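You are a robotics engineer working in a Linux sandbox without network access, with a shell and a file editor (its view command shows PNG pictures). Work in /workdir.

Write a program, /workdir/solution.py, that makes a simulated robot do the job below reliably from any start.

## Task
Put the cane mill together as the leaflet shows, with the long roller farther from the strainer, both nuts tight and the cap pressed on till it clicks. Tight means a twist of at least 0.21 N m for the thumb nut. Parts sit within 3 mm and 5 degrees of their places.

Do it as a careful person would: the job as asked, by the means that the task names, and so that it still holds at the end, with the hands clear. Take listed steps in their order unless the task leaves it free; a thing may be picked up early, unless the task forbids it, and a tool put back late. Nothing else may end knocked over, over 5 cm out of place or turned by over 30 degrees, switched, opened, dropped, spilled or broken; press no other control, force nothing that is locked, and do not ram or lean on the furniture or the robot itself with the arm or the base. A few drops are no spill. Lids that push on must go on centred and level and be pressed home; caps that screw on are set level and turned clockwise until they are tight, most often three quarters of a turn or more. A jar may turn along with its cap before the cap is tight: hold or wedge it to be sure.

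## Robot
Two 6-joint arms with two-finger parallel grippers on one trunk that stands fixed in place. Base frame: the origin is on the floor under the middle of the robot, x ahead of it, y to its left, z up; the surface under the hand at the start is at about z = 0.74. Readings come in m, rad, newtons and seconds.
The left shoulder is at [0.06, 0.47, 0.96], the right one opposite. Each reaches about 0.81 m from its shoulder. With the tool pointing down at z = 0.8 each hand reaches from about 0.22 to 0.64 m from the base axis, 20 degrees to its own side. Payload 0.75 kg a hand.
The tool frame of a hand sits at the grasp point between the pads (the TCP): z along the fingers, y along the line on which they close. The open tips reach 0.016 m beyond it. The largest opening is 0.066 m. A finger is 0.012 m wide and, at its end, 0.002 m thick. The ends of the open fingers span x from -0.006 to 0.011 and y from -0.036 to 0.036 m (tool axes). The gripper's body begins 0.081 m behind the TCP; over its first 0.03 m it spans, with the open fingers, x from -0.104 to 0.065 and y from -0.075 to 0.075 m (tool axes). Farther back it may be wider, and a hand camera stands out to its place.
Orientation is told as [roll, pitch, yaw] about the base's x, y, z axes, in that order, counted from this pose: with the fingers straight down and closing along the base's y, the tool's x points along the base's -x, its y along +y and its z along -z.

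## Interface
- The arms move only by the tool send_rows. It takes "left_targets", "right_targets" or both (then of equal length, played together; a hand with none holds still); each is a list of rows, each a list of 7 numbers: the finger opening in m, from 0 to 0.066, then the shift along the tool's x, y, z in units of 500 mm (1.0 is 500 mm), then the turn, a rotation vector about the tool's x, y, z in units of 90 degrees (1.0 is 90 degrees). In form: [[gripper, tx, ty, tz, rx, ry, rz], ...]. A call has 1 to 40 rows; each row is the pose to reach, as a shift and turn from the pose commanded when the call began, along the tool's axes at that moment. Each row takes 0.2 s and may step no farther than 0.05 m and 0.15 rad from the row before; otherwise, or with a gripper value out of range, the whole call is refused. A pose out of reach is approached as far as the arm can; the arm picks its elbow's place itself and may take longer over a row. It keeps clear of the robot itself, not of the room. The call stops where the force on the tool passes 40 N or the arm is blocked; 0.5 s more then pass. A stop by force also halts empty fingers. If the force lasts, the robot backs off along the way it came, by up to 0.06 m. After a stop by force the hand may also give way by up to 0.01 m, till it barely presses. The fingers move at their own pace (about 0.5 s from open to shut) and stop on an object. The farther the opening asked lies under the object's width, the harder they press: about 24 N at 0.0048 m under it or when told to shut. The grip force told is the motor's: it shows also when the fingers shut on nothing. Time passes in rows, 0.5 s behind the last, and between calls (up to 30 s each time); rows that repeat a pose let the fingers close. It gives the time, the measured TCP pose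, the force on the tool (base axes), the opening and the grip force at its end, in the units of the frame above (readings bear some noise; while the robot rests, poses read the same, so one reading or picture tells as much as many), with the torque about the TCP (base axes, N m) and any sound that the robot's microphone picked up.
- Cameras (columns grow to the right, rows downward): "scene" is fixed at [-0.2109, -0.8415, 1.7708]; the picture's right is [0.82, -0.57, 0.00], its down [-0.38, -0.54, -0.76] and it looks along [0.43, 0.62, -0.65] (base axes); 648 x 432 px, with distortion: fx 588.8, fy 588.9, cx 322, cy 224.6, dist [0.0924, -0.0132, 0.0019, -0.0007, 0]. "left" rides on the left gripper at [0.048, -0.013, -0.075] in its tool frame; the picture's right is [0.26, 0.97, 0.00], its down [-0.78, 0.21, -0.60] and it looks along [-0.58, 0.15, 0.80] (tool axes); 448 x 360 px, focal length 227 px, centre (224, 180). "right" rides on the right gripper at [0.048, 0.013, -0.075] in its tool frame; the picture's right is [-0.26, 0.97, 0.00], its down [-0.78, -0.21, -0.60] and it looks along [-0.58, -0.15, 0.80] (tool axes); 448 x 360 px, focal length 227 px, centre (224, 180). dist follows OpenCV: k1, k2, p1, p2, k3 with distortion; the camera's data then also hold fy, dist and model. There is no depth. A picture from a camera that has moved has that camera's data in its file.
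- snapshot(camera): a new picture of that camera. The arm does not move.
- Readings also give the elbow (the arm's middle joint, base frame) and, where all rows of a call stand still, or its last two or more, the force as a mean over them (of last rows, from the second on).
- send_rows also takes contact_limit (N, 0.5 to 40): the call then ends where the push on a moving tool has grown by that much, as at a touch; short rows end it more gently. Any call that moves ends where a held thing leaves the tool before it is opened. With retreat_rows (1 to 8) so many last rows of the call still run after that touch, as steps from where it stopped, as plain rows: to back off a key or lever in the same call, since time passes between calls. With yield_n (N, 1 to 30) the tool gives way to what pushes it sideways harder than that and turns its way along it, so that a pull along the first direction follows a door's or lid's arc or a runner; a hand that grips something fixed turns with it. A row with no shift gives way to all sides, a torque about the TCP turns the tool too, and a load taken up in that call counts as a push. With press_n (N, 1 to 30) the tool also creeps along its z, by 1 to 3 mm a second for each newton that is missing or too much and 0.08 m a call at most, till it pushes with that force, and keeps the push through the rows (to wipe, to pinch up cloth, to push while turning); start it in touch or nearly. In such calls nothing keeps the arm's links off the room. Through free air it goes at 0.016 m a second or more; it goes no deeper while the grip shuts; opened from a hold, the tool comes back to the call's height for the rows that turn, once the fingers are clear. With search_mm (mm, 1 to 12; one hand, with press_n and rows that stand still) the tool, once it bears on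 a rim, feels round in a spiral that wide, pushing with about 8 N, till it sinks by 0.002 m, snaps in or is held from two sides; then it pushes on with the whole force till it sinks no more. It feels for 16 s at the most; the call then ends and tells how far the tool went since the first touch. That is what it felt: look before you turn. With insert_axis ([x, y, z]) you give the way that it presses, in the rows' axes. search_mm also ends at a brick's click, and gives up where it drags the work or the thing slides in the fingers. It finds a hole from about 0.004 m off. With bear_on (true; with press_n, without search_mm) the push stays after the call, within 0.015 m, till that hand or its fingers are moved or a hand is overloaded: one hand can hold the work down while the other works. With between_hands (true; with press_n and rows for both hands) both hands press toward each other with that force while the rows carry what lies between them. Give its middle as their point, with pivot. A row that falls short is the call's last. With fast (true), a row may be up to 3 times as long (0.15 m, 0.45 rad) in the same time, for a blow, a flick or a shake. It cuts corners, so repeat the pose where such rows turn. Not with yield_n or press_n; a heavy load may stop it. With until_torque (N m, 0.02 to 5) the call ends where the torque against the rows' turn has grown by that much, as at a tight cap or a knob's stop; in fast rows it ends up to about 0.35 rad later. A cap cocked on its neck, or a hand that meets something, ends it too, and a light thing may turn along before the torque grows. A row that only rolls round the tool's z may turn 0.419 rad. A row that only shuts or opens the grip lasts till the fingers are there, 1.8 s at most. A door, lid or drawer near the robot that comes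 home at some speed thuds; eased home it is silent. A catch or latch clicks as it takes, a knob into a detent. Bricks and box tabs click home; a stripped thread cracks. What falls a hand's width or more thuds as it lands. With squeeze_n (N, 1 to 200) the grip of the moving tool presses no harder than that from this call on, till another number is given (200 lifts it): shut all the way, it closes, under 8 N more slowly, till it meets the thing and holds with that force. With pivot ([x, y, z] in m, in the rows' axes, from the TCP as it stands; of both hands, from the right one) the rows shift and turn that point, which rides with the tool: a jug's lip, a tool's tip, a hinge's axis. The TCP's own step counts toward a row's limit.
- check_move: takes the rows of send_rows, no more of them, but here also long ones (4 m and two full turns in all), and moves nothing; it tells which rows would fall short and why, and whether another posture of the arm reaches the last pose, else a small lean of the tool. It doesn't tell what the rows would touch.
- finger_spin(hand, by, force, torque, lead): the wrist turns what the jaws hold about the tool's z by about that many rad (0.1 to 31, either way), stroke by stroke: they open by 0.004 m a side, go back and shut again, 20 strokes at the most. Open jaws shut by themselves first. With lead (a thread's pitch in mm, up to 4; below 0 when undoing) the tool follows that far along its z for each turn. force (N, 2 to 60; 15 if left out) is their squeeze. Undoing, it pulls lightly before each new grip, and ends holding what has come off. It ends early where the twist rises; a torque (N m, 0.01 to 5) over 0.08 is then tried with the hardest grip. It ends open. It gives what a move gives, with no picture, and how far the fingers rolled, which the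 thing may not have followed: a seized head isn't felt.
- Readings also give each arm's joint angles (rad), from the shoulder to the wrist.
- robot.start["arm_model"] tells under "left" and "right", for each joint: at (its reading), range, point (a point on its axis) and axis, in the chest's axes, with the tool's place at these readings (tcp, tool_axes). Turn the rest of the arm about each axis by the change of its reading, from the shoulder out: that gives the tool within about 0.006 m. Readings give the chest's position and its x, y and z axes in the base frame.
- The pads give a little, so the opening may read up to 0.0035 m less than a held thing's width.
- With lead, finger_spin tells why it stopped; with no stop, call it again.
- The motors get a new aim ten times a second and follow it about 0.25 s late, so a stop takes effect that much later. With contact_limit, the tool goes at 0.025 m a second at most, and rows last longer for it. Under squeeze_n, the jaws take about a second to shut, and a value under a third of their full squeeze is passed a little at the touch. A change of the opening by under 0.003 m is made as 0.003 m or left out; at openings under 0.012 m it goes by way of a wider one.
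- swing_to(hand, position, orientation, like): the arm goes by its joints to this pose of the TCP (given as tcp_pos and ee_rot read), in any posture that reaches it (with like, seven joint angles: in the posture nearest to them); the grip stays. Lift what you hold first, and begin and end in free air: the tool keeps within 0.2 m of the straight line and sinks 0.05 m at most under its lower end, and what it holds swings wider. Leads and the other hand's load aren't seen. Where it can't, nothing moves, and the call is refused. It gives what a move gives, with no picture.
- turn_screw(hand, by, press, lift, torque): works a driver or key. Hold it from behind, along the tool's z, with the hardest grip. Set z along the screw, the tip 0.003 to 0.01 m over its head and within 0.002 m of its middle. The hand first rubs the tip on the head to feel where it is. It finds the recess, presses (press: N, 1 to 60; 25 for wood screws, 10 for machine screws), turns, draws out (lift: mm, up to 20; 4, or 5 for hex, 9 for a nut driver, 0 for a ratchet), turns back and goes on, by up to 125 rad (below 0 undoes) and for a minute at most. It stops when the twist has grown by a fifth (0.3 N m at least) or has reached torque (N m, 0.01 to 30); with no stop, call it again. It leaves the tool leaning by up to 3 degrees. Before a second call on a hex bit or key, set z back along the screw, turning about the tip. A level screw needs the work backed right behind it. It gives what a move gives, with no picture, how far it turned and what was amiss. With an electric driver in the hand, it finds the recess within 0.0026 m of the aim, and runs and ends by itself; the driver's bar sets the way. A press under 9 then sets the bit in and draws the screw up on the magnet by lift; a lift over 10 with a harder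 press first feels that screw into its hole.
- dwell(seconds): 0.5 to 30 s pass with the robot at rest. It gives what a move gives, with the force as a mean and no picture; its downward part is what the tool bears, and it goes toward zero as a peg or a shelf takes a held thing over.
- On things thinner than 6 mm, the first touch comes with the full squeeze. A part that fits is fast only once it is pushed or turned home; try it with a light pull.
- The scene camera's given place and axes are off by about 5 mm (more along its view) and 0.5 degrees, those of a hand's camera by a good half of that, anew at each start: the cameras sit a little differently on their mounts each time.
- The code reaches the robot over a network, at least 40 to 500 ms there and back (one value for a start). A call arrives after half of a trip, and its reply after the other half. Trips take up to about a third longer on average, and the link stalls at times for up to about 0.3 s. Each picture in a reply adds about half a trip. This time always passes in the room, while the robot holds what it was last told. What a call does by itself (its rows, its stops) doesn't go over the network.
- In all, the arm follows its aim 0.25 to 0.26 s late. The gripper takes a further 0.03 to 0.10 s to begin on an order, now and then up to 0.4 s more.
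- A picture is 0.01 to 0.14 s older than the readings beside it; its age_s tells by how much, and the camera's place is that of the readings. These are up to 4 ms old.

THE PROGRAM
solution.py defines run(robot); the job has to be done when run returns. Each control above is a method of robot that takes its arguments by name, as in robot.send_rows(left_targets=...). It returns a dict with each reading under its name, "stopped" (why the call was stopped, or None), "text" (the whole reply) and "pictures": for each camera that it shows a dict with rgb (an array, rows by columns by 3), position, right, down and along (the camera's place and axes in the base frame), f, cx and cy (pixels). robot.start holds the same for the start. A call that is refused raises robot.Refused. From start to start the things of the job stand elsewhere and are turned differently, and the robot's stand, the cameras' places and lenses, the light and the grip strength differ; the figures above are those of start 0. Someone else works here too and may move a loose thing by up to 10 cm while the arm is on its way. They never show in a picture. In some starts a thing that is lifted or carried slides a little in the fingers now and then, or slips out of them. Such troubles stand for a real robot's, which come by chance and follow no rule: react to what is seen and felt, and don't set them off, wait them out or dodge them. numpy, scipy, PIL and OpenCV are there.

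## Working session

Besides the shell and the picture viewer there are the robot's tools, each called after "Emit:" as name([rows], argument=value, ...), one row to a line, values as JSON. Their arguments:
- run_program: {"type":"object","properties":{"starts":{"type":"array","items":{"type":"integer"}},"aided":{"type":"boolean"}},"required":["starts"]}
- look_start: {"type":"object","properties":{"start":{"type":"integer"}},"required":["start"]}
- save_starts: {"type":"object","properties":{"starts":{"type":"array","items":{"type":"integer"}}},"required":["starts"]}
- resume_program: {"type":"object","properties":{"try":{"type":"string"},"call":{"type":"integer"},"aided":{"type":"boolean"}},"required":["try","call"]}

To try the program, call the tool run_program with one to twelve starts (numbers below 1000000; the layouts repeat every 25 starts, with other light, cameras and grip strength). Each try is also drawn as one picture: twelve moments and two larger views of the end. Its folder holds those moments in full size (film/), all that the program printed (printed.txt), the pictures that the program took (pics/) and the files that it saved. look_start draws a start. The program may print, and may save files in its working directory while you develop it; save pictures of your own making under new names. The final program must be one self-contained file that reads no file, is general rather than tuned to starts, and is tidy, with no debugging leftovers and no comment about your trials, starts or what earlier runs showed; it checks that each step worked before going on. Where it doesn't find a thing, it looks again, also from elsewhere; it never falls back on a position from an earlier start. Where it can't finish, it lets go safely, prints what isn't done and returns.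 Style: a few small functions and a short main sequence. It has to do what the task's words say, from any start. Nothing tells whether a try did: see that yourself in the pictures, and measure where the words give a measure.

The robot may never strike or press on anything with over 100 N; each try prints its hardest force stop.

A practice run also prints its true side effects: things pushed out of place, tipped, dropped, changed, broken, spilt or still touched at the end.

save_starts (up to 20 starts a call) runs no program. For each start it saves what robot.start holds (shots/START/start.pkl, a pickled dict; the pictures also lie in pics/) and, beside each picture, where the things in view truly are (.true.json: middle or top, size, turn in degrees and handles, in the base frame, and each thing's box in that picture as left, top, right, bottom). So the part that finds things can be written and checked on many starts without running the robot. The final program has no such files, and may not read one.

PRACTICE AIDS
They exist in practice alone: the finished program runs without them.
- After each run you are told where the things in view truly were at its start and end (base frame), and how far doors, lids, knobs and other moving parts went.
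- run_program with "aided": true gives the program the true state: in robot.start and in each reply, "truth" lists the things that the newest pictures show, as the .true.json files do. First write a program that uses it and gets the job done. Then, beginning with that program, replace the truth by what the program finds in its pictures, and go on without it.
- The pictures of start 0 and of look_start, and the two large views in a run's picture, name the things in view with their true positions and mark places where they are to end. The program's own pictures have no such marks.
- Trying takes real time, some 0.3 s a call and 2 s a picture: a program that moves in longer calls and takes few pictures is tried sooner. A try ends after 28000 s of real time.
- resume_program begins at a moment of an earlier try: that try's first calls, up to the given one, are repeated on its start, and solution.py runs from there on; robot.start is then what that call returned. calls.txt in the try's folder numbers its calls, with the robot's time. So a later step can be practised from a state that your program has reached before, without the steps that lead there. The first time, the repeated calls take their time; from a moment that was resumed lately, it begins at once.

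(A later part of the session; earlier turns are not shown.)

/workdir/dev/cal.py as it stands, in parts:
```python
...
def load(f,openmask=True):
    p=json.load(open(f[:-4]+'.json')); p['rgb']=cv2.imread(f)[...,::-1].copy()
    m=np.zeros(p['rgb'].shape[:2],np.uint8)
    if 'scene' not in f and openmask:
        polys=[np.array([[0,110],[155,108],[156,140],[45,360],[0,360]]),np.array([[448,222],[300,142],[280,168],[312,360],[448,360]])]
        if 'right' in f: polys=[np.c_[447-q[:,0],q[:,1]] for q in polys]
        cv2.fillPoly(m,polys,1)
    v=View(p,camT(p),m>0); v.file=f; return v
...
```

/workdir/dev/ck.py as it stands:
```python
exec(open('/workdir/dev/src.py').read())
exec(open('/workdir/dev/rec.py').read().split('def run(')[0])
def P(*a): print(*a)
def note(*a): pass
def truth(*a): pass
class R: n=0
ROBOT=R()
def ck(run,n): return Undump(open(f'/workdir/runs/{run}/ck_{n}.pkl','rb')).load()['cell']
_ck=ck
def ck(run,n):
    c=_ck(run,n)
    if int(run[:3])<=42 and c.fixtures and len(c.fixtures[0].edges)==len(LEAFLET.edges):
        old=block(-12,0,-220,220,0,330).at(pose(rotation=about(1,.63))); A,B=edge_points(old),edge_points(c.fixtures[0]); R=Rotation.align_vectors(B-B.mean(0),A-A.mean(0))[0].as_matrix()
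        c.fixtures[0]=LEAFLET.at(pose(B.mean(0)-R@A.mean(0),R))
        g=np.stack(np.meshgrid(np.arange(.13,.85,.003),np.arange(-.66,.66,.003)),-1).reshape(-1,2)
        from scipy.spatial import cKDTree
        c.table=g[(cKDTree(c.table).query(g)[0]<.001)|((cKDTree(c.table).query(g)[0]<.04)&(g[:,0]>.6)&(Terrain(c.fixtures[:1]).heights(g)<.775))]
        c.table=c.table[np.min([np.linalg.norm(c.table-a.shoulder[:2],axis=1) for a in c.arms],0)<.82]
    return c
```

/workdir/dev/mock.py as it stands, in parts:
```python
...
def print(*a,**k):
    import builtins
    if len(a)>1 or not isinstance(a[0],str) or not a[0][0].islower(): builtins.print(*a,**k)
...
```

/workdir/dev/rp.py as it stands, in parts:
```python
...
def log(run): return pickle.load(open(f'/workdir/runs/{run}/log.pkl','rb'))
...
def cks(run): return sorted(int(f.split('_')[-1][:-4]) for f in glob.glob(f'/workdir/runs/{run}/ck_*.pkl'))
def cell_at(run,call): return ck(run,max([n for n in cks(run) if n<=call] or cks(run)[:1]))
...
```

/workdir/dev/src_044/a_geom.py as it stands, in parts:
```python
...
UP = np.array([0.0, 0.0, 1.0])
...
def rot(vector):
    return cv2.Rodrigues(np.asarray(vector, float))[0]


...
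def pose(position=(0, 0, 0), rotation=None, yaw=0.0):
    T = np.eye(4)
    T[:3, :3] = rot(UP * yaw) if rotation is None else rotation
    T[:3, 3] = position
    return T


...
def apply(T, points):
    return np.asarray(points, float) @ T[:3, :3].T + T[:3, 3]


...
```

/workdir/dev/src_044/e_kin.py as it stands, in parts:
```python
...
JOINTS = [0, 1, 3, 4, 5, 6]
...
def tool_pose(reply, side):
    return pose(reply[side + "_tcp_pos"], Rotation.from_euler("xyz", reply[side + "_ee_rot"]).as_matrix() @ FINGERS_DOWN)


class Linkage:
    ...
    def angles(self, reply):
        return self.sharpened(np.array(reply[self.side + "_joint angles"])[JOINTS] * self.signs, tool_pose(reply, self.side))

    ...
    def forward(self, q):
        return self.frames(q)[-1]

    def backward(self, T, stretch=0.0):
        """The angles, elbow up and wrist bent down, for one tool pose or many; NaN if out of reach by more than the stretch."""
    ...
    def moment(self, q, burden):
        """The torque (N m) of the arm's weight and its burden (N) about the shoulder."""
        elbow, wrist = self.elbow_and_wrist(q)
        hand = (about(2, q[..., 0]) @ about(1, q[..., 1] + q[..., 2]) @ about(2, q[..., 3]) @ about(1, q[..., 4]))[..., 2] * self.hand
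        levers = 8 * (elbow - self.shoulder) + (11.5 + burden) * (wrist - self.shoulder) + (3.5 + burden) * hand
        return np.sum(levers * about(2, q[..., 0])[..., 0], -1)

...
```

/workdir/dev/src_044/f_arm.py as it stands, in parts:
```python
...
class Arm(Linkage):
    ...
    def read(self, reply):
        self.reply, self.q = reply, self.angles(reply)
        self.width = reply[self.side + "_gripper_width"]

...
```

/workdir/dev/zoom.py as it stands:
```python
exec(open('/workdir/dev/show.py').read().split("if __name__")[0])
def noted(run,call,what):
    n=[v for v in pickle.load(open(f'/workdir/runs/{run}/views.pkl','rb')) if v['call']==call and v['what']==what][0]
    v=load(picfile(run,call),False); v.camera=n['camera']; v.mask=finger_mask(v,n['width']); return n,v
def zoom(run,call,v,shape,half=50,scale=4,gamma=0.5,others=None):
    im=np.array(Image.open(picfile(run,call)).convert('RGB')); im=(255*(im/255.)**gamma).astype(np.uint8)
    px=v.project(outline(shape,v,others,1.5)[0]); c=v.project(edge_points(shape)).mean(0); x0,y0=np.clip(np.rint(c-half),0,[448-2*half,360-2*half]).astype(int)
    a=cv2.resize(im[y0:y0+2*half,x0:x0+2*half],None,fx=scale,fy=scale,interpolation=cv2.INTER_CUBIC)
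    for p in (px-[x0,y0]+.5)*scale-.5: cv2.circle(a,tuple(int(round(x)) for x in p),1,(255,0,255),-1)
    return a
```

```bash
cd /workdir && cat > dev/t19.py <<'E'
import re,glob,pickle,numpy as np,os
np.set_printoptions(precision=1,suppress=True,linewidth=200)
num=lambda s:[float(x) for x in re.findall(r'-?\d+\.?\d*',s)]
import sys
for d in sorted(glob.glob('/workdir/runs/%s_*'%sys.argv[1])):
    if not os.path.exists(d+'/log.pkl'): continue
    L=pickle.load(open(d+'/log.pkl','rb')); lines=open(d+'/dbg.txt').read().split('\n')
    base=[(n,t) for n,l in enumerate(L) for t in l[2].get('truth') or [] if 'base' in t['name']]
    cur=None
    def flush():
        if cur and cur['b']: print(d[-12:].replace('start',''),cur['h'],'tries',len(cur['b']),'mill',np.array(cur['m'][0]),np.array(cur['m'][-1]),'err',cur['e'][0],'bias',cur['b'][0],cur['b'][-1] if len(cur['b'])>1 else '')
    for i,l in enumerate(lines):
        if '=====' in l:
            flush(); cur=None
            if 'roller' in l and ' seat ' in l: cur=dict(h=l.split()[2][0]+l.split()[4][0]+' w'+l.split()[9][:2]+' t'+l.split('tilts')[1].split(',')[1].split(']')[0],b=[],m=[],e=[],s=1 if 'long' in l else -1)
        elif cur and '  mill' in l: cur['m'].append(num(l)[1:4])
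        elif cur and 'centre' in l and 'TRUTH' in lines[i+1]:
            v=num(l); n=int(v[0])
            if len(v)<7: continue
            e=np.array(v[-6:]); t=num(lines[i+1])[1:4]; b=min(base,key=lambda x:abs(x[0]-n))[1]; a=np.radians(b['yaw']+90)
            R=np.array([[np.cos(a),-np.sin(a)],[np.sin(a),np.cos(a)]]); seat=np.array(b['centre'][:2])*1e3+R@[18,27*cur['s']]; h=77.5 if cur['s']>0 else 63.7
            cur['b'].append(np.array(t[:2])*1e3-seat-(e[:2]+h*np.array([e[4],-e[3]])/1e3)); cur['e'].append(e[:2])
    flush()
E
python dev/t19.py '04[2-4]'; cat > dev/t20.py <<'E'
exec(open('/workdir/dev/rp.py').read())
for run in ['044_start128','044_start134','044_start127']:
    L=log(run); cell=cell_at(run,200)
    for arm in cell.arms:
        E=[]
        for name,kw,r in L:
            if arm.side+'_joint angles' in r:
                q=np.array(r[arm.side+'_joint angles'])[JOINTS]*arm.signs; T=tool_pose(r,arm.side); w=lambda T:np.linalg.norm(apply(T,-arm.hand*UP)-arm.shoulder)
                E.append([q[2],w(T)-w(arm.forward(q))])
        E=np.unique(np.array(E),axis=0)
        print(run,arm.side,[ '%.2f+-%.2f(%d)'%(1e3*E[m,1].mean(),1e3*E[m,1].std(),m.sum()) for m in [(E[:,0]>a)&(E[:,0]<b) for a,b in ((0,.7),(.7,1.3),(1.3,3))] if m.any()])
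E
python dev/t20.py
```

```text
042_100 sl w47 t 28 tries 1 mill [ 0.2  0.7 -0.2] [ 0.3  1.7 -0.2] err [-0.1 -0.5] bias [-0.6 -0.4] 
042_100 ll w15 t 20 tries 1 mill [-0.2  1.7  0.4] [ 0.6  1.  -0.1] err [0.9 0.1] bias [ 0.3 -0.9] 
042_103 sl w47 t 47 tries 1 mill [ 1.2 -0.9 -0.2] [ 1.9 -1.  -0.8] err [ 0.4 -0.3] bias [ 0.  -0.3] 
042_103 ll w15 t 41 tries 1 mill [ 0.1 -0.3 -1.3] [ 0.8 -0.  -0.9] err [ 0.  -0.6] bias [0.4 0.5] 
042_110 sl w47 t 20 tries 2 mill [ 0.  -0.5 -1. ] [ 0.5 -0.7 -1. ] err [1.9 0. ] bias [ 0.3 -0.3] [ 0.5 -0.2]
042_110 ll w15 t 10 tries 2 mill [-0.   0.4 -0.5] [0.2 0.3 0.2] err [-0.4 -0.3] bias [ 0.2 -0.1] [0.7 0.1]
042_111 sr w47 t 10 tries 1 mill [-1.1 -0.6  0.7] [-1.1 -0.4  0.5] err [2.  0.7] bias [-0.7 -1.6] 
042_111 lr w15 t 41 tries 1 mill [ 0.4 -1.2 -0.9] [-0.4 -0.6 -0.4] err [0.5 1.4] bias [ 0.4 -0.6] 
042_112 sl w47 t 40 tries 1 mill [-1.2  0.7  0.9] [-1.3  0.6  1.1] err [0.4 0.6] bias [-0.6  1.4] 
042_112 ll w15 t 35 tries 1 mill [-0.6  0.2  0.9] [0.7 0.5 0.4] err [-0.3  0.7] bias [-1.8  1.4] 
042_118 sl w47 t 53 tries 4 mill [-0.4 -1.5  1.6] [ 0.5 -0.7  0.9] err [0.3 0.6] bias [108.5 168.4] [109.4 169.1]
042_118 ll w15 t 35 tries 1 mill [-0.5 -0.   0.3] [-1.   0.6  1.5] err [ 1.9 -2.2] bias [ -2.6 -53. ] 
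042_119 sr w47 t 41 tries 1 mill [ 0.6  0.3 -0.5] [ 0.2  0.6 -0.1] err [-0.5 -0.5] bias [-0.3 -0. ] 
042_119 ll w15 t 35 tries 5 mill [-0.  -1.6 -1.2] [ 0.9 -0.3 -0.3] err [-0.5 -0.9] bias [-1.2 -0.9] [ 0.4 -0.2]
042_120 sl w47 t 28 tries 1 mill [-1.3  1.5  1.9] [-2.   2.3  3. ] err [-0.5  0.9] bias [-1.1 -0.6] 
042_120 ll w15 t 20 tries 1 mill [-0.3 -0.6 -0.3] [-0.6 -0.3 -0.5] err [-0.3  0. ] bias [-0.3  0.2] 
042_121 sl w47 t 47 tries 1 mill [-0.3 -0.5  1.3] [-0.9  0.2  1.8] err [ 0.7 -1. ] bias [ 0.5 -1.3] 
042_121 ll w15 t 30 tries 1 mill [-1.   0.6 -1.6] [-0.7  0.8 -0.5] err [ 3.  -2.8] bias [-2.2 -1.6] 
042_122 sl w15 t 53 tries 1 mill [-0.5 -0.2  0.4] [-0.3 -0.1  0.5] err [0.4 0.5] bias [1.1 0.7] 
042_122 ll w15 t 28 tries 2 mill [1.4 1.6 1.9] [1.  1.4 1.2] err [ 3.8 -2.7] bias [-1.2  0.6] [-0.9  0.7]
042_123 sl w47 t 35 tries 1 mill [ 1.   0.3 -0.5] [ 0.9  0.5 -0.8] err [-0.4  1.6] bias [0.2 0.3] 
042_123 ll w15 t 70 tries 1 mill [-0.2  1.2 -0.8] [ 0.   1.3 -1.2] err [-0.4  0.3] bias [0.8 0.5] 
042_124 sl w47 t 47 tries 1 mill [0.8 0.8 0.6] [0.5 1.3 0.9] err [0.7 0.1] bias [ 0.4 -0.5] 
042_124 ll w15 t 35 tries 1 mill [0.9 0.7 0.9] [ 0.4 -0.1  1.2] err [ 1.9 -1.1] bias [ 0.3 -1.2] 
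043_101 sl w47 t 53 tries 1 mill [0.8 0.1 0.1] [ 1.  -0.1 -0. ] err [-0.3  0.1] bias [ 1.1 -0.1] 
043_101 ll w15 t 28 tries 1 mill [ 1.5 -1.2 -0.5] [ 0.6 -1.1 -1.2] err [0.4 0.4] bias [ 1.3 -1. ] 
043_102 sr w47 t 60 tries 1 mill [ 2.1 -2.4 -0.3] [0.1 0.2 0.8] err [ 0.  -0.6] bias [ 0.8 -0.4] 
043_102 ll w15 t 28 tries 1 mill [ 0.2 -0.8  0.3] [ 0.4 -0.6  0.3] err [-0.3 -0.1] bias [ 0.5 -0.7] 
043_104 sl w47 t 28 tries 1 mill [-0.7  0.8  0.6] [-0.9  0.9  0.6] err [-0.2 -0.3] bias [ 0.4 -0. ] 
043_104 ll w15 t 20 tries 1 mill [-0.8  0.3 -0.7] [-0.7  0.6  0.1] err [ 0.3 -0.8] bias [0.3 0.6] 
043_109 sl w47 t 20 tries 2 mill [ 1.5  0.4 -0.8] [ 1.9  0.4 -0.5] err [-0.4  0.2] bias [0.1 0.6] [-0.2 -0. ]
043_109 ll w15 t 35 tries 1 mill [-0.5  0.7 -1. ] [ 0.7 -1.5 -1.7] err [-0.2 -0.2] bias [ 0.2 -1.9] 
043_113 sl w47 t 35 tries 1 mill [0.6 0.4 0.4] [0.6 0.5 0.5] err [-0.6  2. ] bias [-0.1 -1.3] 
043_114 sl w47 t 35 tries 1 mill [-0.6  0.2  0.9] [-1.4  1.1  1.8] err [-0.4 -0. ] bias [-1.3 -1.6] 
043_114 ll w15 t 28 tries 1 mill [ 0.2 -3.2  0.3] [-0.3 -2.7 -0.1] err [ 2.3 -0.3] bias [ 1.  -3.5] 
043_116 sl w47 t 41 tries 1 mill [-1.8 -0.3  0.3] [-1.5 -0.2  0.3] err [-0.   0.4] bias [-1.7 -1.3] 
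043_116 ll w15 t 60 tries 1 mill [-2.1 -1.1  0.9] [-3.2 -1.4  0.7] err [-0.1  0. ] bias [-1.1  0.2] 
043_118 sl w47 t 60 tries 6 mill [ 0.2 -1.8  0.2] [ 2.8 -1.1 -1. ] err [0.5 1.4] bias [ 1.8 -1.7] [0.1 1. ]
043_118 ll w15 t 41 tries 1 mill [0. 0. 0.] [-1.1  0.1  0.4] err [-0.1  0.5] bias [-0.7 -1.6] 
043_119 sr w47 t 41 tries 1 mill [ 0.6 -0.5 -0.5] [ 0.7 -0.  -0.8] err [0.9 1.1] bias [ 0.2 -0.8] 
043_119 ll w15 t 35 tries 1 mill [-0.  -0.4  0.1] [ 0.4 -0.3 -0.3] err [-0.2  0.6] bias [-0.  -0.4] 
043_120 sl w47 t 28 tries 2 mill [ 0.2 -0.5 -0.6] [ 0.3 -0.5 -0.4] err [-2.1  1.3] bias [ 0.3 -0.6] [ 0.9 -0.8]
043_120 ll w15 t 20 tries 1 mill [-0.6 -1.  -0. ] [-0.3 -0.4 -0.9] err [-0.4  0.2] bias [0.3 0.8] 
044_125 sl w47 t 28 tries 1 mill [0.7 0.8 0.6] [0.1 0.9 1. ] err [1.5 0.5] bias [ 0.7 -1.4] 
044_125 ll w15 t 20 tries 14 mill [-0.1 -1.3 -0.7] [ 1.6 -3.2 -3.1] err [-1.9 -1.5] bias [ 0.4 -1.9] [ 2.8 -5.4]
044_127 sr w15 t 48 tries 1 mill [-1.4  1.1 -1. ] [-1.7  0.9 -1. ] err [-0.7  0.2] bias [-1.   0.5] 
044_127 ll w15 t 28 tries 1 mill [ 0.3  0.1 -1. ] [-0.2  0.4 -1. ] err [ 2.1 -2.7] bias [0.3 0.1] 
044_128 sl w47 t 47 tries 1 mill [ 0.8 -0.8  0.2] [ 1.2 -0.4 -0.1] err [ 0.1 -0.2] bias [ 1.3 -0.2] 
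044_130 sl w47 t 40 tries 4 mill [3.1 0.6 1.6] [3.  0.7 1.6] err [-0.7  0.2] bias [ 1.3 -0.7] [ 1.8 -0.1]
044_130 ll w15 t 28 tries 1 mill [ 0.3 -0.1 -0. ] [0.6 0.1 0.2] err [0.3 0.8] bias [0.7 0.4] 
044_134 sl w47 t 20 tries 4 mill [0.8 0.7 1.1] [1.  0.6 1.1] err [-0.2  0.1] bias [1.4 0.2] [ 1.2 -1.2]
044_134 ll w15 t 28 tries 1 mill [ 0.9 -1.8 -3. ] [ 1.6 -0.4 -1.1] err [-0.2  0.4] bias [ 0.2 -1. ] 
044_136 sr w47 t 35 tries 1 mill [ 1.2 -1.8 -2.1] [ 0.9 -0.9 -1.7] err [-0.5 -0.5] bias [ 0.4 -0.6] 
044_136 ll w15 t 48 tries 5 mill [-1.   1.3  1.3] [1.  0.1 0.3] err [-0.7 -1.5] bias [ 1.2 -1.3] [ 1.7 -2.2]
044_138 sl w47 t 35 tries 1 mill [0.2 1.2 1. ] [-0.1  1.4  1.2] err [ 0.2 -0.4] bias [0.1 0.2] 
044_138 ll w15 t 28 tries 1 mill [ 0.4 -0.7 -1.1] [ 1.5 -1.9 -2. ] err [0.3 0.7] bias [ 0.8 -2.4] 
044_141 sl w47 t 41 tries 1 mill [ 0.7  0.5 -0.4] [-0.   0.4 -0.7] err [-0.1 -0.8] bias [-0.3  1.5] 
044_141 ll w15 t 53 tries 2 mill [-0.3  0.3 -0.3] [-1.6 -0.5 -0.3] err [-0.6  0.3] bias [-2.5  1.1] [-2.9  0.8]
044_144 sr w47 t 41 tries 1 mill [0.2 0.4 0.3] [ 0.5  0.3 -0.3] err [-0.7 -3.2] bias [1.  0.8] 
044_144 ll w15 t 35 tries 7 mill [0. 0. 0.] [-0.7  0.5 -0. ] err [ 0.5 -0.4] bias [2.5 0.6] [2.2 0.4]
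044_146 sl w47 t 47 tries 1 mill [-0.4  0.   1.5] [-0.7  0.1  1.6] err [-0.4 -0.4] bias [-0.2 -1.2] 
044_149 sl w47 t 47 tries 1 mill [1.2 0.3 0.1] [0.9 0.9 0.5] err [-0.2 -0. ] bias [ 1.1 -0.6] 
044_149 ll w15 t 35 tries 4 mill [0.6 1.  0.8] [0.6 0.6 0.8] err [2.2 0.4] bias [0.4 0. ] [ 0.3 -0.7]
044_start128 left ['0.02+-0.20(24)', '-0.04+-0.16(38)', '0.01+-0.17(163)']
044_start128 right ['0.11+-0.24(24)', '-0.00+-0.19(91)', '-0.04+-0.19(135)']
044_start134 left ['-0.12+-0.17(26)', '-0.08+-0.17(260)', '-0.06+-0.23(167)']
044_start134 right ['0.12+-0.16(117)', '0.10+-0.17(136)', '0.07+-0.19(96)']
044_start127 left ['-0.07+-0.17(116)', '-0.09+-0.18(144)', '-0.19+-0.25(164)']
044_start127 right ['-0.13+-0.17(111)', '-0.17+-0.19(193)', '-0.12+-0.20(164)']
```

```bash
cd /workdir && cat > dev/t21.py <<'E'
# heavy carries: greatest commanded shoulder angle vs reached
exec(open('/workdir/dev/rp.py').read())
import re
np.set_printoptions(precision=3,suppress=True,linewidth=200)
for d in sorted(glob.glob('/workdir/runs/04[2-4]_*')):
    run=d.split('/')[-1]; L=log(run); cell=ck(run,cks(run)[0])
    for arm in cell.arms:
        side=arm.side; cmd=tool_pose(L[0][2],side); q0=arm.angles(L[0][2])
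        for n,(name,kw,r) in enumerate(L):
            if name=='swing_to': cmd=tool_pose(r,side)
            if name!='send_rows' or side+'_targets' not in kw: continue
            rows=np.array(kw[side+'_targets']); Ts=np.array([cmd@pose(x[1:4]*.5,rot(x[4:]*np.pi/2)) for x in rows]); q=arm.angles(r); cmd=Ts[-1]
            w=r[side+'_gripper_width']; Q=arm.backward(Ts,.1)
            if rows[-1,0]==0 and (abs(w-.0156)<.0004 or abs(w-.0474)<.0003) and n<520 and len(rows)>10 and np.ptp(Q[:,0])>.1:
                creep=q[1]-max(q0[1],Q[:,1].max()+.015)
                if arm.moment(q,6)>11.5 and (creep>.01 or Q[:,2].min()<.3): print(run,n,len(rows),'q1 %.3f -> %.3f  cmd max %.3f end %.3f'%(q0[1],q[1],Q[:,1].max(),Q[-1,1]),'min q2 %.2f'%Q[:,2].min(),'M %.1f %.1f'%(arm.moment(q0,6),arm.moment(q,6)),'creep %.3f'%creep)
            q0=q
            if r['stopped']: cmd=tool_pose(r,side)
E
python dev/t21.py; python - <<'E'
import pickle
L=pickle.load(open('/workdir/runs/043_start105/log.pkl','rb')); print(L[283][2]['text'][-420:], L[283][2]['stopped'])
E
```

```text
042_start103 220 28 q1 0.875 -> 0.967  cmd max 0.905 end 0.905 min q2 0.35 M 13.1 12.8 creep 0.047
042_start111 251 37 q1 0.897 -> 0.914  cmd max 0.888 end 0.887 min q2 0.52 M 12.7 11.8 creep 0.011
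042_start111 208 38 q1 1.060 -> 1.127  cmd max 1.074 end 1.074 min q2 0.39 M 14.1 12.1 creep 0.038
042_start119 262 38 q1 1.109 -> 1.131  cmd max 1.060 end 1.050 min q2 0.47 M 14.0 12.6 creep 0.022
042_start120 248 40 q1 0.748 -> 0.796  cmd max 0.758 end 0.758 min q2 0.42 M 11.0 11.8 creep 0.023
042_start124 239 40 q1 1.153 -> 1.198  cmd max 1.155 end 1.143 min q2 0.36 M 12.9 14.0 creep 0.028
043_start102 400 37 q1 0.745 -> 0.797  cmd max 0.751 end 0.751 min q2 0.45 M 10.8 12.2 creep 0.031
043_start102 221 37 q1 1.082 -> 1.155  cmd max 1.078 end 1.078 min q2 0.39 M 13.9 12.3 creep 0.062
043_start113 224 40 q1 0.815 -> 0.856  cmd max 0.807 end 0.789 min q2 0.46 M 10.6 12.8 creep 0.034
043_start118 410 18 q1 0.792 -> 0.808  cmd max 0.770 end 0.762 min q2 0.42 M 12.1 12.9 creep 0.016
043_start119 269 37 q1 1.072 -> 1.131  cmd max 1.061 end 1.061 min q2 0.42 M 14.0 12.7 creep 0.055
043_start120 268 28 q1 0.739 -> 0.760  cmd max 0.734 end 0.733 min q2 0.42 M 11.0 11.6 creep 0.011
044_start125 197 40 q1 0.746 -> 0.792  cmd max 0.749 end 0.749 min q2 0.44 M 10.3 12.2 creep 0.027
044_start125 349 40 q1 1.048 -> 1.055  cmd max 1.032 end 0.173 min q2 0.20 M 12.7 12.4 creep 0.007
044_start127 198 26 q1 1.077 -> 1.149  cmd max 1.065 end 1.065 min q2 0.40 M 13.9 13.5 creep 0.069
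044_start127 214 26 q1 0.903 -> 0.973  cmd max 0.947 end 0.947 min q2 0.32 M 13.2 12.5 creep 0.011
044_start128 215 22 q1 0.834 -> 0.912  cmd max 0.937 end 0.937 min q2 0.22 M 13.0 12.7 creep -0.040
044_start128 217 14 q1 0.969 -> 1.049  cmd max 1.018 end 1.017 min q2 0.43 M 13.0 13.0 creep 0.016
044_start134 254 26 q1 0.890 -> 0.957  cmd max 0.870 end 0.829 min q2 0.45 M 13.0 12.0 creep 0.067
044_start134 285 21 q1 0.788 -> 0.844  cmd max 0.813 end 0.813 min q2 0.38 M 12.2 11.7 creep 0.017
044_start136 221 40 q1 1.074 -> 1.173  cmd max 1.118 end 1.118 min q2 0.38 M 14.1 12.1 creep 0.041
044_start144 216 39 q1 1.090 -> 1.112  cmd max 1.076 end 1.076 min q2 0.41 M 14.0 12.6 creep 0.022
044_start149 310 40 q1 1.152 -> 1.192  cmd max 1.153 end 1.153 min q2 0.38 M 12.9 13.8 creep 0.024
, -0.4, -0.7]
right_mean force: [0.74, 0.31, -0.26]
right_wrist_torque: [0.01, 0.01, -0.05]
right_gripper_width: 0.0659
right_gripper_force: 0.1
right_joint angles: [0.124, -0.529, 0.0, 2.002, -0.04, 1.466, 0.126]
right_elbow: [-0.039, -0.482, 1.2491]
left joints allow a turn about the tool's z of: [0.698, -5.411]
chest position: [-0.0001, -0.0001, 0.96]
chest axes: [[1.0, 0.0, 0.0], [0.0, 1.0, 0.0], [0.0, 0.0, 1.0]] None
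```

```bash
cd /workdir; ls; ls src dev | head -100; wc -l src/*.py
```

```text
build.py
d.sh
dev
lay.py
lay2.py
pics
plot.py
runs
shots
solution.py
src
start0
v
dev:
aid.py
aid_old.py
all.sh
an1.py
an2.py
an3.py
an4.py
an5.py
ba.py
cal.py
cal0.py
cal2.py
cal3.py
calib.pkl
calls.py
camtrue.pkl
cbase.py
cbase2.py
cell0.py
cell1.py
cfing.py
cfing2.py
cgrip.py
cgrip2.py
ck.py
close.py
close2.py
closeups.pkl
cmd.py
cparts.py
cparts2.py
e.py
ed.py
extras.py
fine.py
fine2.py
fm.py
fm2.py
gba.py
gba_state.pkl
goalside.py
layouts.py
lean1.py
lim.py
lying.py
med.pkl
mock.py
mont.py
parts.tpl
path.py
play.py
pp.pkl
pp_new.pkl
rec.py
resid.py
resume.txt
rp.py
seg.sh
show.py
slips.py
src.py
src_039
src_041
src_042
src_043
src_044
src_old1
stiff.py
sv.py
t.py
t1.py
t10.py
t11.py
t12.py
t13.py
t14.py
t15.py
t16.py
t17.py
t18.py
t19.py
t2.py
t20.py
t21.py
t3.py
t4.py
t5.py
t6.py
t7.py
t8.py
t9.py
theta.json
tilt.py
top.py
tpl.py
tplan.py
vw.py
world.py
worlds
   107 src/a_geom.py
    94 src/b_shape.py
    72 src/c_parts.py
   129 src/d_fit.py
   128 src/e_kin.py
   115 src/e_room.py
   238 src/f_arm.py
   221 src/g_plan.py
    70 src/h_calib.py
   171 src/i_cell.py
   187 src/j_find.py
   175 src/k_hold.py
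   144 src/l_survey.py
   188 src/m_steps.py
   117 src/n_nuts.py
   154 src/o_main.py
  2310 total
```

```bash
cd /workdir; cat src/f_arm.py
```

```text
# ---------------------------------------------------------------- moving an arm

OPEN = 0.066
PAD = np.array([3.5, 0, 11]) * MM
ROW_SHIFT, ROW_TURN, MOST_ROWS, SETTLING_ROWS = 0.049, 0.147, 40, 3
STIFFNESS, STRAIN_SHARES = np.array([43, 265, 227, 40, 37, 10]), np.array([1, 1, 0.85, 1, 0.6, 0])
RUNG, RUNGS = 0.02, (0, 1, 3, 5, 8, 11, 14)
# The elbow's angle when it is straight, the least that it is ever sent to, and the least that it lifts to.
STRAIGHT_ELBOW, LEAST_BEND, LIFTING_BEND = 0.2, 0.33, 0.4
REVERSAL_COSTS = np.array([3, 20, 14, 0, 0, 0])


def bent(q, least):
    """The joint angles with the elbow bent by this much at least, and the tool about where it was."""
    return q + max(least - q[2], 0) * np.array([0, -0.5, 1, 0, -0.5, 0])


class Arm(Linkage):
    """Moves the tool to true poses, allowing for the slack that friction leaves in each joint."""

    def __init__(self, robot, side):
        super().__init__(robot.start, side)
        self.robot, self.opening, self.burden, self.clicked = robot, OPEN, 0.0, False
        self.read(robot.start)
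        self.heading, self.wanted, self.aim = np.zeros(6), self.q, self.q

    def read(self, reply):
        self.reply, self.q = reply, self.angles(reply)
        self.width = reply[self.side + "_gripper_width"]

    @property
    def tool(self):
        return self.true_pose(self.q)

    def slack(self, q, heading):
        """How far the joints stay from their aim while they turn this way."""
        lever = self.loads(q)
        middle = np.array([0, 0.044 * lever[1], 0.018 * lever[2], 0, 0.001, 0])
        play = np.array([0.0018, 0.002 + 0.033 * lever[1], 0.0063, 0.0013, 0.0028, 0.0024])
        sag = -self.jacobian(q)[2] * self.burden / STIFFNESS
        return middle + sag - heading * (play + np.abs(sag) * [0, 0.49, 0.2, 0.1, 0.1, 0])

    def heading_for(self, q):
        heading = np.where(np.abs(q - self.wanted) > 0.0003, np.sign(q - self.wanted), self.heading)
        return np.maximum(heading, [-1, 1 if self.burden and self.steepest > -np.inf else -1, -1, -1, -1, -1])

    def steps(self, start, end, pace):
        """Joint angles from start to end, no more than a part of a row's length apart."""
        gap = difference(self.forward(end), self.forward(start))
        most = np.where(np.arange(6) == 2, 0.25 * np.clip(min(start[2], end[2]) - STRAIGHT_ELBOW, 0.1, 0.8), 0.2)
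        count = 1 + int(max(np.linalg.norm(gap[:3]) / ROW_SHIFT, np.linalg.norm(gap[3:]) / ROW_TURN, *np.abs(end - start) / most) / pace)
        while True:
            angles = np.linspace(start, end, count + 1)
            poses = [self.forward(q) for q in angles]
            gaps = np.array([difference(a, b) for a, b in zip(poses, poses[1:])]).reshape(-1, 2, 3)
            if np.all(np.linalg.norm(gaps, axis=2) < [ROW_SHIFT, ROW_TURN]):
                return list(angles[1:])
            count += 1

    def send(self, aims, openings, **options):
        origin = inverse(self.forward(self.aim))
        shifts = [origin @ self.forward(aim) for aim in aims]
        rows = [[opening, *T[:3, 3] / 0.5, *rotvec(T) / (np.pi / 2)] for opening, T in zip(openings, shifts)]
        try:
            self.read(self.robot.send_rows(**{self.side + "_targets": np.array(rows, float).tolist()}, **options))
        except self.robot.Refused as refusal:
            raise Setback(f"a move was refused: {refusal}") from None
        self.aim, self.opening = aims[-1], openings[-1]
        self.clicked |= any(sound in str(self.reply.get("heard")) for sound in ("click", "snap"))
        if "heard" in self.reply["text"]: P('HEARD', extra(self.reply))  # dbg
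        stopped = self.reply["stopped"] or ("the arm fell short" if "out of reach" in self.reply["text"] else None)
        if self.q[2] < STRAIGHT_ELBOW - 0.04:
            stopped = self.refold()
        if stopped:
            P('STOPPED', stopped, extra(self.reply))  # dbg
            self.heading, self.wanted, self.aim = np.zeros(6), self.q, self.q
        return stopped

    def refold(self):
        """Brings an elbow that has swung past straight back to its usual side."""
        q = bent(self.q, 0.6) - [0, 0.04, 0, 0, 0, 0]
        T = self.forward(q)
        orientation = Rotation.from_matrix(T[:3, :3] @ FINGERS_DOWN.T).as_euler("xyz")
        with contextlib.suppress(self.robot.Refused):
            self.read(self.robot.swing_to(hand=self.side, position=T[:3, 3].tolist(), orientation=orientation.tolist(),
                                          like=np.insert(q * self.signs, 2, 0).tolist()))
        return "the elbow swung past straight"

    def follow(self, path, opening=None, pace=0.8, free=True, **options):
        """Goes through joint readings. In free air, the readings at the end correct the aim."""
        aims, opening = [self.aim], self.opening if opening is None else opening
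        for q in path:
            q = np.clip(bent(q, LEAST_BEND), *(self.limits + np.outer([1, -2, 1, 1, 1, 1], [0.015, -0.015])).T)
            self.heading = self.heading_for(q)
            taut = self.wanted - self.slack(self.wanted, self.heading)
            if np.abs(taut - aims[-1]).max() > 0.012:
                aims += self.steps(aims[-1], taut, 1.0)
            aims += self.steps(aims[-1], q - self.slack(q, self.heading), pace)
            self.wanted = q
        aims += aims[-1:] * SETTLING_ROWS
        for first in range(1, len(aims), MOST_ROWS):
            batch = aims[first:first + MOST_ROWS]
            if stopped := self.send(batch, [opening] * len(batch), **options):
                raise Setback(stopped)
        if free:
            self.relax()

    def glide(self, T, opening=None, step=0.02, **options):
        """Goes straight to a true pose."""
        start = self.true_pose(self.wanted)
        gap = difference(T, start)
        count = 1 + int(max(np.linalg.norm(gap[:3]) / step, np.linalg.norm(gap[3:]) / 0.1))
        return self.follow([self.readings_for(moved(start, gap[:3] * t, gap[3:] * t)) for t in np.arange(1, count + 1) / count],
                           opening, **options)

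    @property
    def steepest(self):
        """The least angle that the shoulder can rise to. Overloaded, it can only hold and sink."""
        return self.q[1] if self.moment(self.q + self.misreading(self.q), self.burden) > SHOULDER_TORQUE else -np.inf

    def column(self, q):
        """Readings from q upward, a rung apart: straight up where the arm can, else in the shoulder's arc or the elbow's."""
        path, steepest = [q], self.steepest
        while len(path) <= RUNGS[-1]:
            T = self.true_pose(q)
            higher = self.backward(raised(T, RUNG)) - self.misreading(q)
            if self.ease(higher) < -0.15 or higher[2] < min(q[2], LIFTING_BEND + 0.05) or (self.burden and higher[1] > q[1] - 0.008):
                higher = self.levelled(q - [0, RUNG / 0.55, 0, 0, 0, 0], T[2, :3])
            if higher[1] < steepest:
                higher = self.levelled(np.r_[q[:2], np.clip(q[2] - RUNG / 0.25, LIFTING_BEND, q[2]), q[3:]], T[2, :3])
            path.append(q := higher if self.ease(higher) > min(self.ease(q), -0.3) else q)
        return path

    def crossing(self, start, end, level, swerve):
        """Readings from start to end. A burdened shoulder rises first, a load is kept level, and the wrist may turn off to one side."""
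        corners = [np.r_[start[0], end[1], start[2:]] if self.burden and end[1] < start[1] else start]
        corners += [np.r_[start[0] + swerve, q[1:]] for q in (corners[0], end) if swerve]
        legs = [np.linspace(a, b, int(np.ceil(np.abs(b - a).max() / 0.06)) + 1)[1:] for a, b in zip([start] + corners, corners + [end])]
        path, ups = np.concatenate(legs + [[end]]), [self.true_pose(q)[2, :3] for q in (start, end)]
        return [self.levelled(q, up) if level else q for q, up in zip(path, unit(np.linspace(*ups, len(path))))]

    def risks(self, path, terrain, balls):
        """What each step of a path risks by closeness, by a joint's end, or by an overloaded shoulder having to rise."""
        path = np.array(path)
        stalls = (np.diff(path[:, 1], prepend=path[0, 1]) < -0.005) & (self.moment(path, self.burden) > SHOULDER_TORQUE + 0.3)
        ends = np.any((path < self.limits[:, 0]) | (path > self.limits[:, 1] + 0.02), 1)
        return 5 * np.exp(-self.clearance(terrain, np.array([self.true_pose(q) for q in path]), balls) / 0.008) + 10 * (stalls | ends)

    def route(self, T, terrain, load, rungs):
        """The way to a tool pose that risks least, crossing over at one of these rungs: its risk, its rise and crossing, and its descent."""
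        balls = gripper_balls(OPEN) if load is None else np.r_[gripper_balls(self.width), load_balls(load)]
        up, down, ways = self.column(self.q), self.column(self.readings_for(T)), []
        up_risks, down_risks = (np.minimum(risks, 1 + 9 * (risks > 10)) + 0.05 for risks in
                                (self.risks(up, terrain, balls), self.risks(down[::-1], terrain, balls)[::-1]))
        for swerve, i, j in itertools.product((0, 0.35, -0.35) if self.burden else (0,), rungs, rungs):
            risk = up_risks[:i + 1].sum() + down_risks[:j + 1].sum() + 4 * bool(swerve)
            if all(risk < way[0] for way in ways):
                across = self.crossing(up[i], down[j], load is not None, swerve)
                ways.append((risk + self.risks(across, terrain, balls).sum(), up[1:i + 1] + across, down[:j][::-1]))
        return min(ways, key=lambda way: way[0])

    def nearest(self, T, point, moving, leeway):
        """The readings that bring a point of the tool closest to its place in pose T by these joints, and the misfit."""
        q, scale = self.wanted, 1 / np.array([0.00025] * 3 + [leeway[0], *leeway])
        for _ in range(4):
            gap = difference(T @ pose(point), self.true_pose(q) @ pose(point)) * scale
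            J = self.jacobian(q + self.misreading(q), point) * scale[:, None] * moving
            q = q + np.linalg.solve(J.T @ J + 4 * np.eye(6), J.T @ gap)
        return q, gap @ gap

    def nudge(self, T, point=PAD, leeway=(0.008, 0.02), opening=None, free=True):
        """A short, exact move of a point of the tool. The tool leans and turns a little rather than let a big joint turn back."""
        choices = []
        for big in itertools.product((1, 0), repeat=3):
            q, misfit = self.nearest(T, point, np.r_[big, 1, 1, 1], leeway)
            heading = self.heading_for(q)
            rising = 1e5 if q[1] < min(self.steepest, self.wanted[1]) - 0.0003 else 40 * (heading[1] < 0)
            choices.append((misfit + sum(big) + rising + (heading != self.heading) @ REVERSAL_COSTS, q))
        q = min(choices, key=lambda choice: choice[0])[1]
        count = 1 + int(np.linalg.norm(T[:3, 3] - self.true_pose(self.wanted)[:3, 3]) / 0.003)
        return self.follow(np.linspace(self.wanted, q, count + 1)[1:], opening, free=free)

    def swayed(self, aim, point, shifts):
        """The aim changed so that the wrist shifts a point of the tool by each of these level shifts."""
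        J = self.jacobian(self.q + self.misreading(self.q), point)[:2, 3:5]
        aims = np.tile(aim, (len(shifts), 1))
        aims[:, 3:5] += np.asarray(shifts)[:, :2] @ J @ np.linalg.inv(J.T @ J + 0.001 * np.eye(2))
        return list(aims)

    def wiggle(self, size, point):
        """Rubs a point of the tool about, quickly along the arm and slowly across it, where the arm is softer."""
        phase, outward = np.linspace(0, 2 * np.pi, 33)[1:, None], about(2, self.q[0])
        shifts = (size + 0.001) * np.sin(8 * phase) * outward[:, 0] + 2 * size * np.sin(phase) * outward[:, 1]
        aims = self.swayed(self.aim, point, shifts) + [self.aim] * SETTLING_ROWS
        return self.send(aims, [self.opening] * len(aims))

    def lean(self, force, point, sways=()):
        """Bears straight down with a point of the tool by straining each joint as that force would, and eases off.

        Meanwhile the wrist sways that point by these level shifts. Gives the tool's pose under the load.
        """
        strain = self.jacobian(self.q + self.misreading(self.q), point)[2] * -force / STIFFNESS * STRAIN_SHARES
        self.heading = np.where(np.abs(strain) > 0.004, np.sign(strain), self.heading)
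        rest = self.q - self.slack(self.q, self.heading)
        aims = self.steps(self.aim, rest, 1) + list(np.linspace(rest, rest + strain, 3 + int(force / 4))[1:])
        for aim in self.swayed(aims[-1], point, sways) if len(sways) else []:
            aims += list(np.linspace(aims[-1], aim, 4)[1:]) + [aim]
        aims += aims[-1:] * SETTLING_ROWS
        self.send(aims, [self.opening] * len(aims))
        pressed = self.tool
        P('  lean', force, self.reply.get(self.side + '_mean force'), extra(self.reply))  # dbg
        aims = list(np.linspace(self.aim, self.q - self.slack(self.q, self.heading), 4)[1:])
        self.send(aims, [self.opening] * len(aims))
        self.wanted = self.q
        return pressed

    def relax(self):
        """Takes the pose that the tool has come to as the one wanted."""
        self.wanted, self.aim = self.q, self.q - self.slack(self.q, self.heading)

    def grip(self, opening, rows=3):
        self.send([self.aim] * rows, [opening] * rows)

    def view(self, picture, q):
        view = View(picture, self.mount)
        view.mask = finger_mask(view, self.width)
        view.arm, view.q, view.camera = self, q, self.true_pose(q) @ self.mount
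        view.picture = picture  # dbg
        return view

    def snapshot(self):
        picture = self.robot.snapshot(camera=self.side)["pictures"][self.side]
        self.q = self.sharpened(self.q, camera_pose(picture) @ inverse(self.given_mount))
        return picture, self.q

    def look(self):
        return self.view(*self.snapshot())
```

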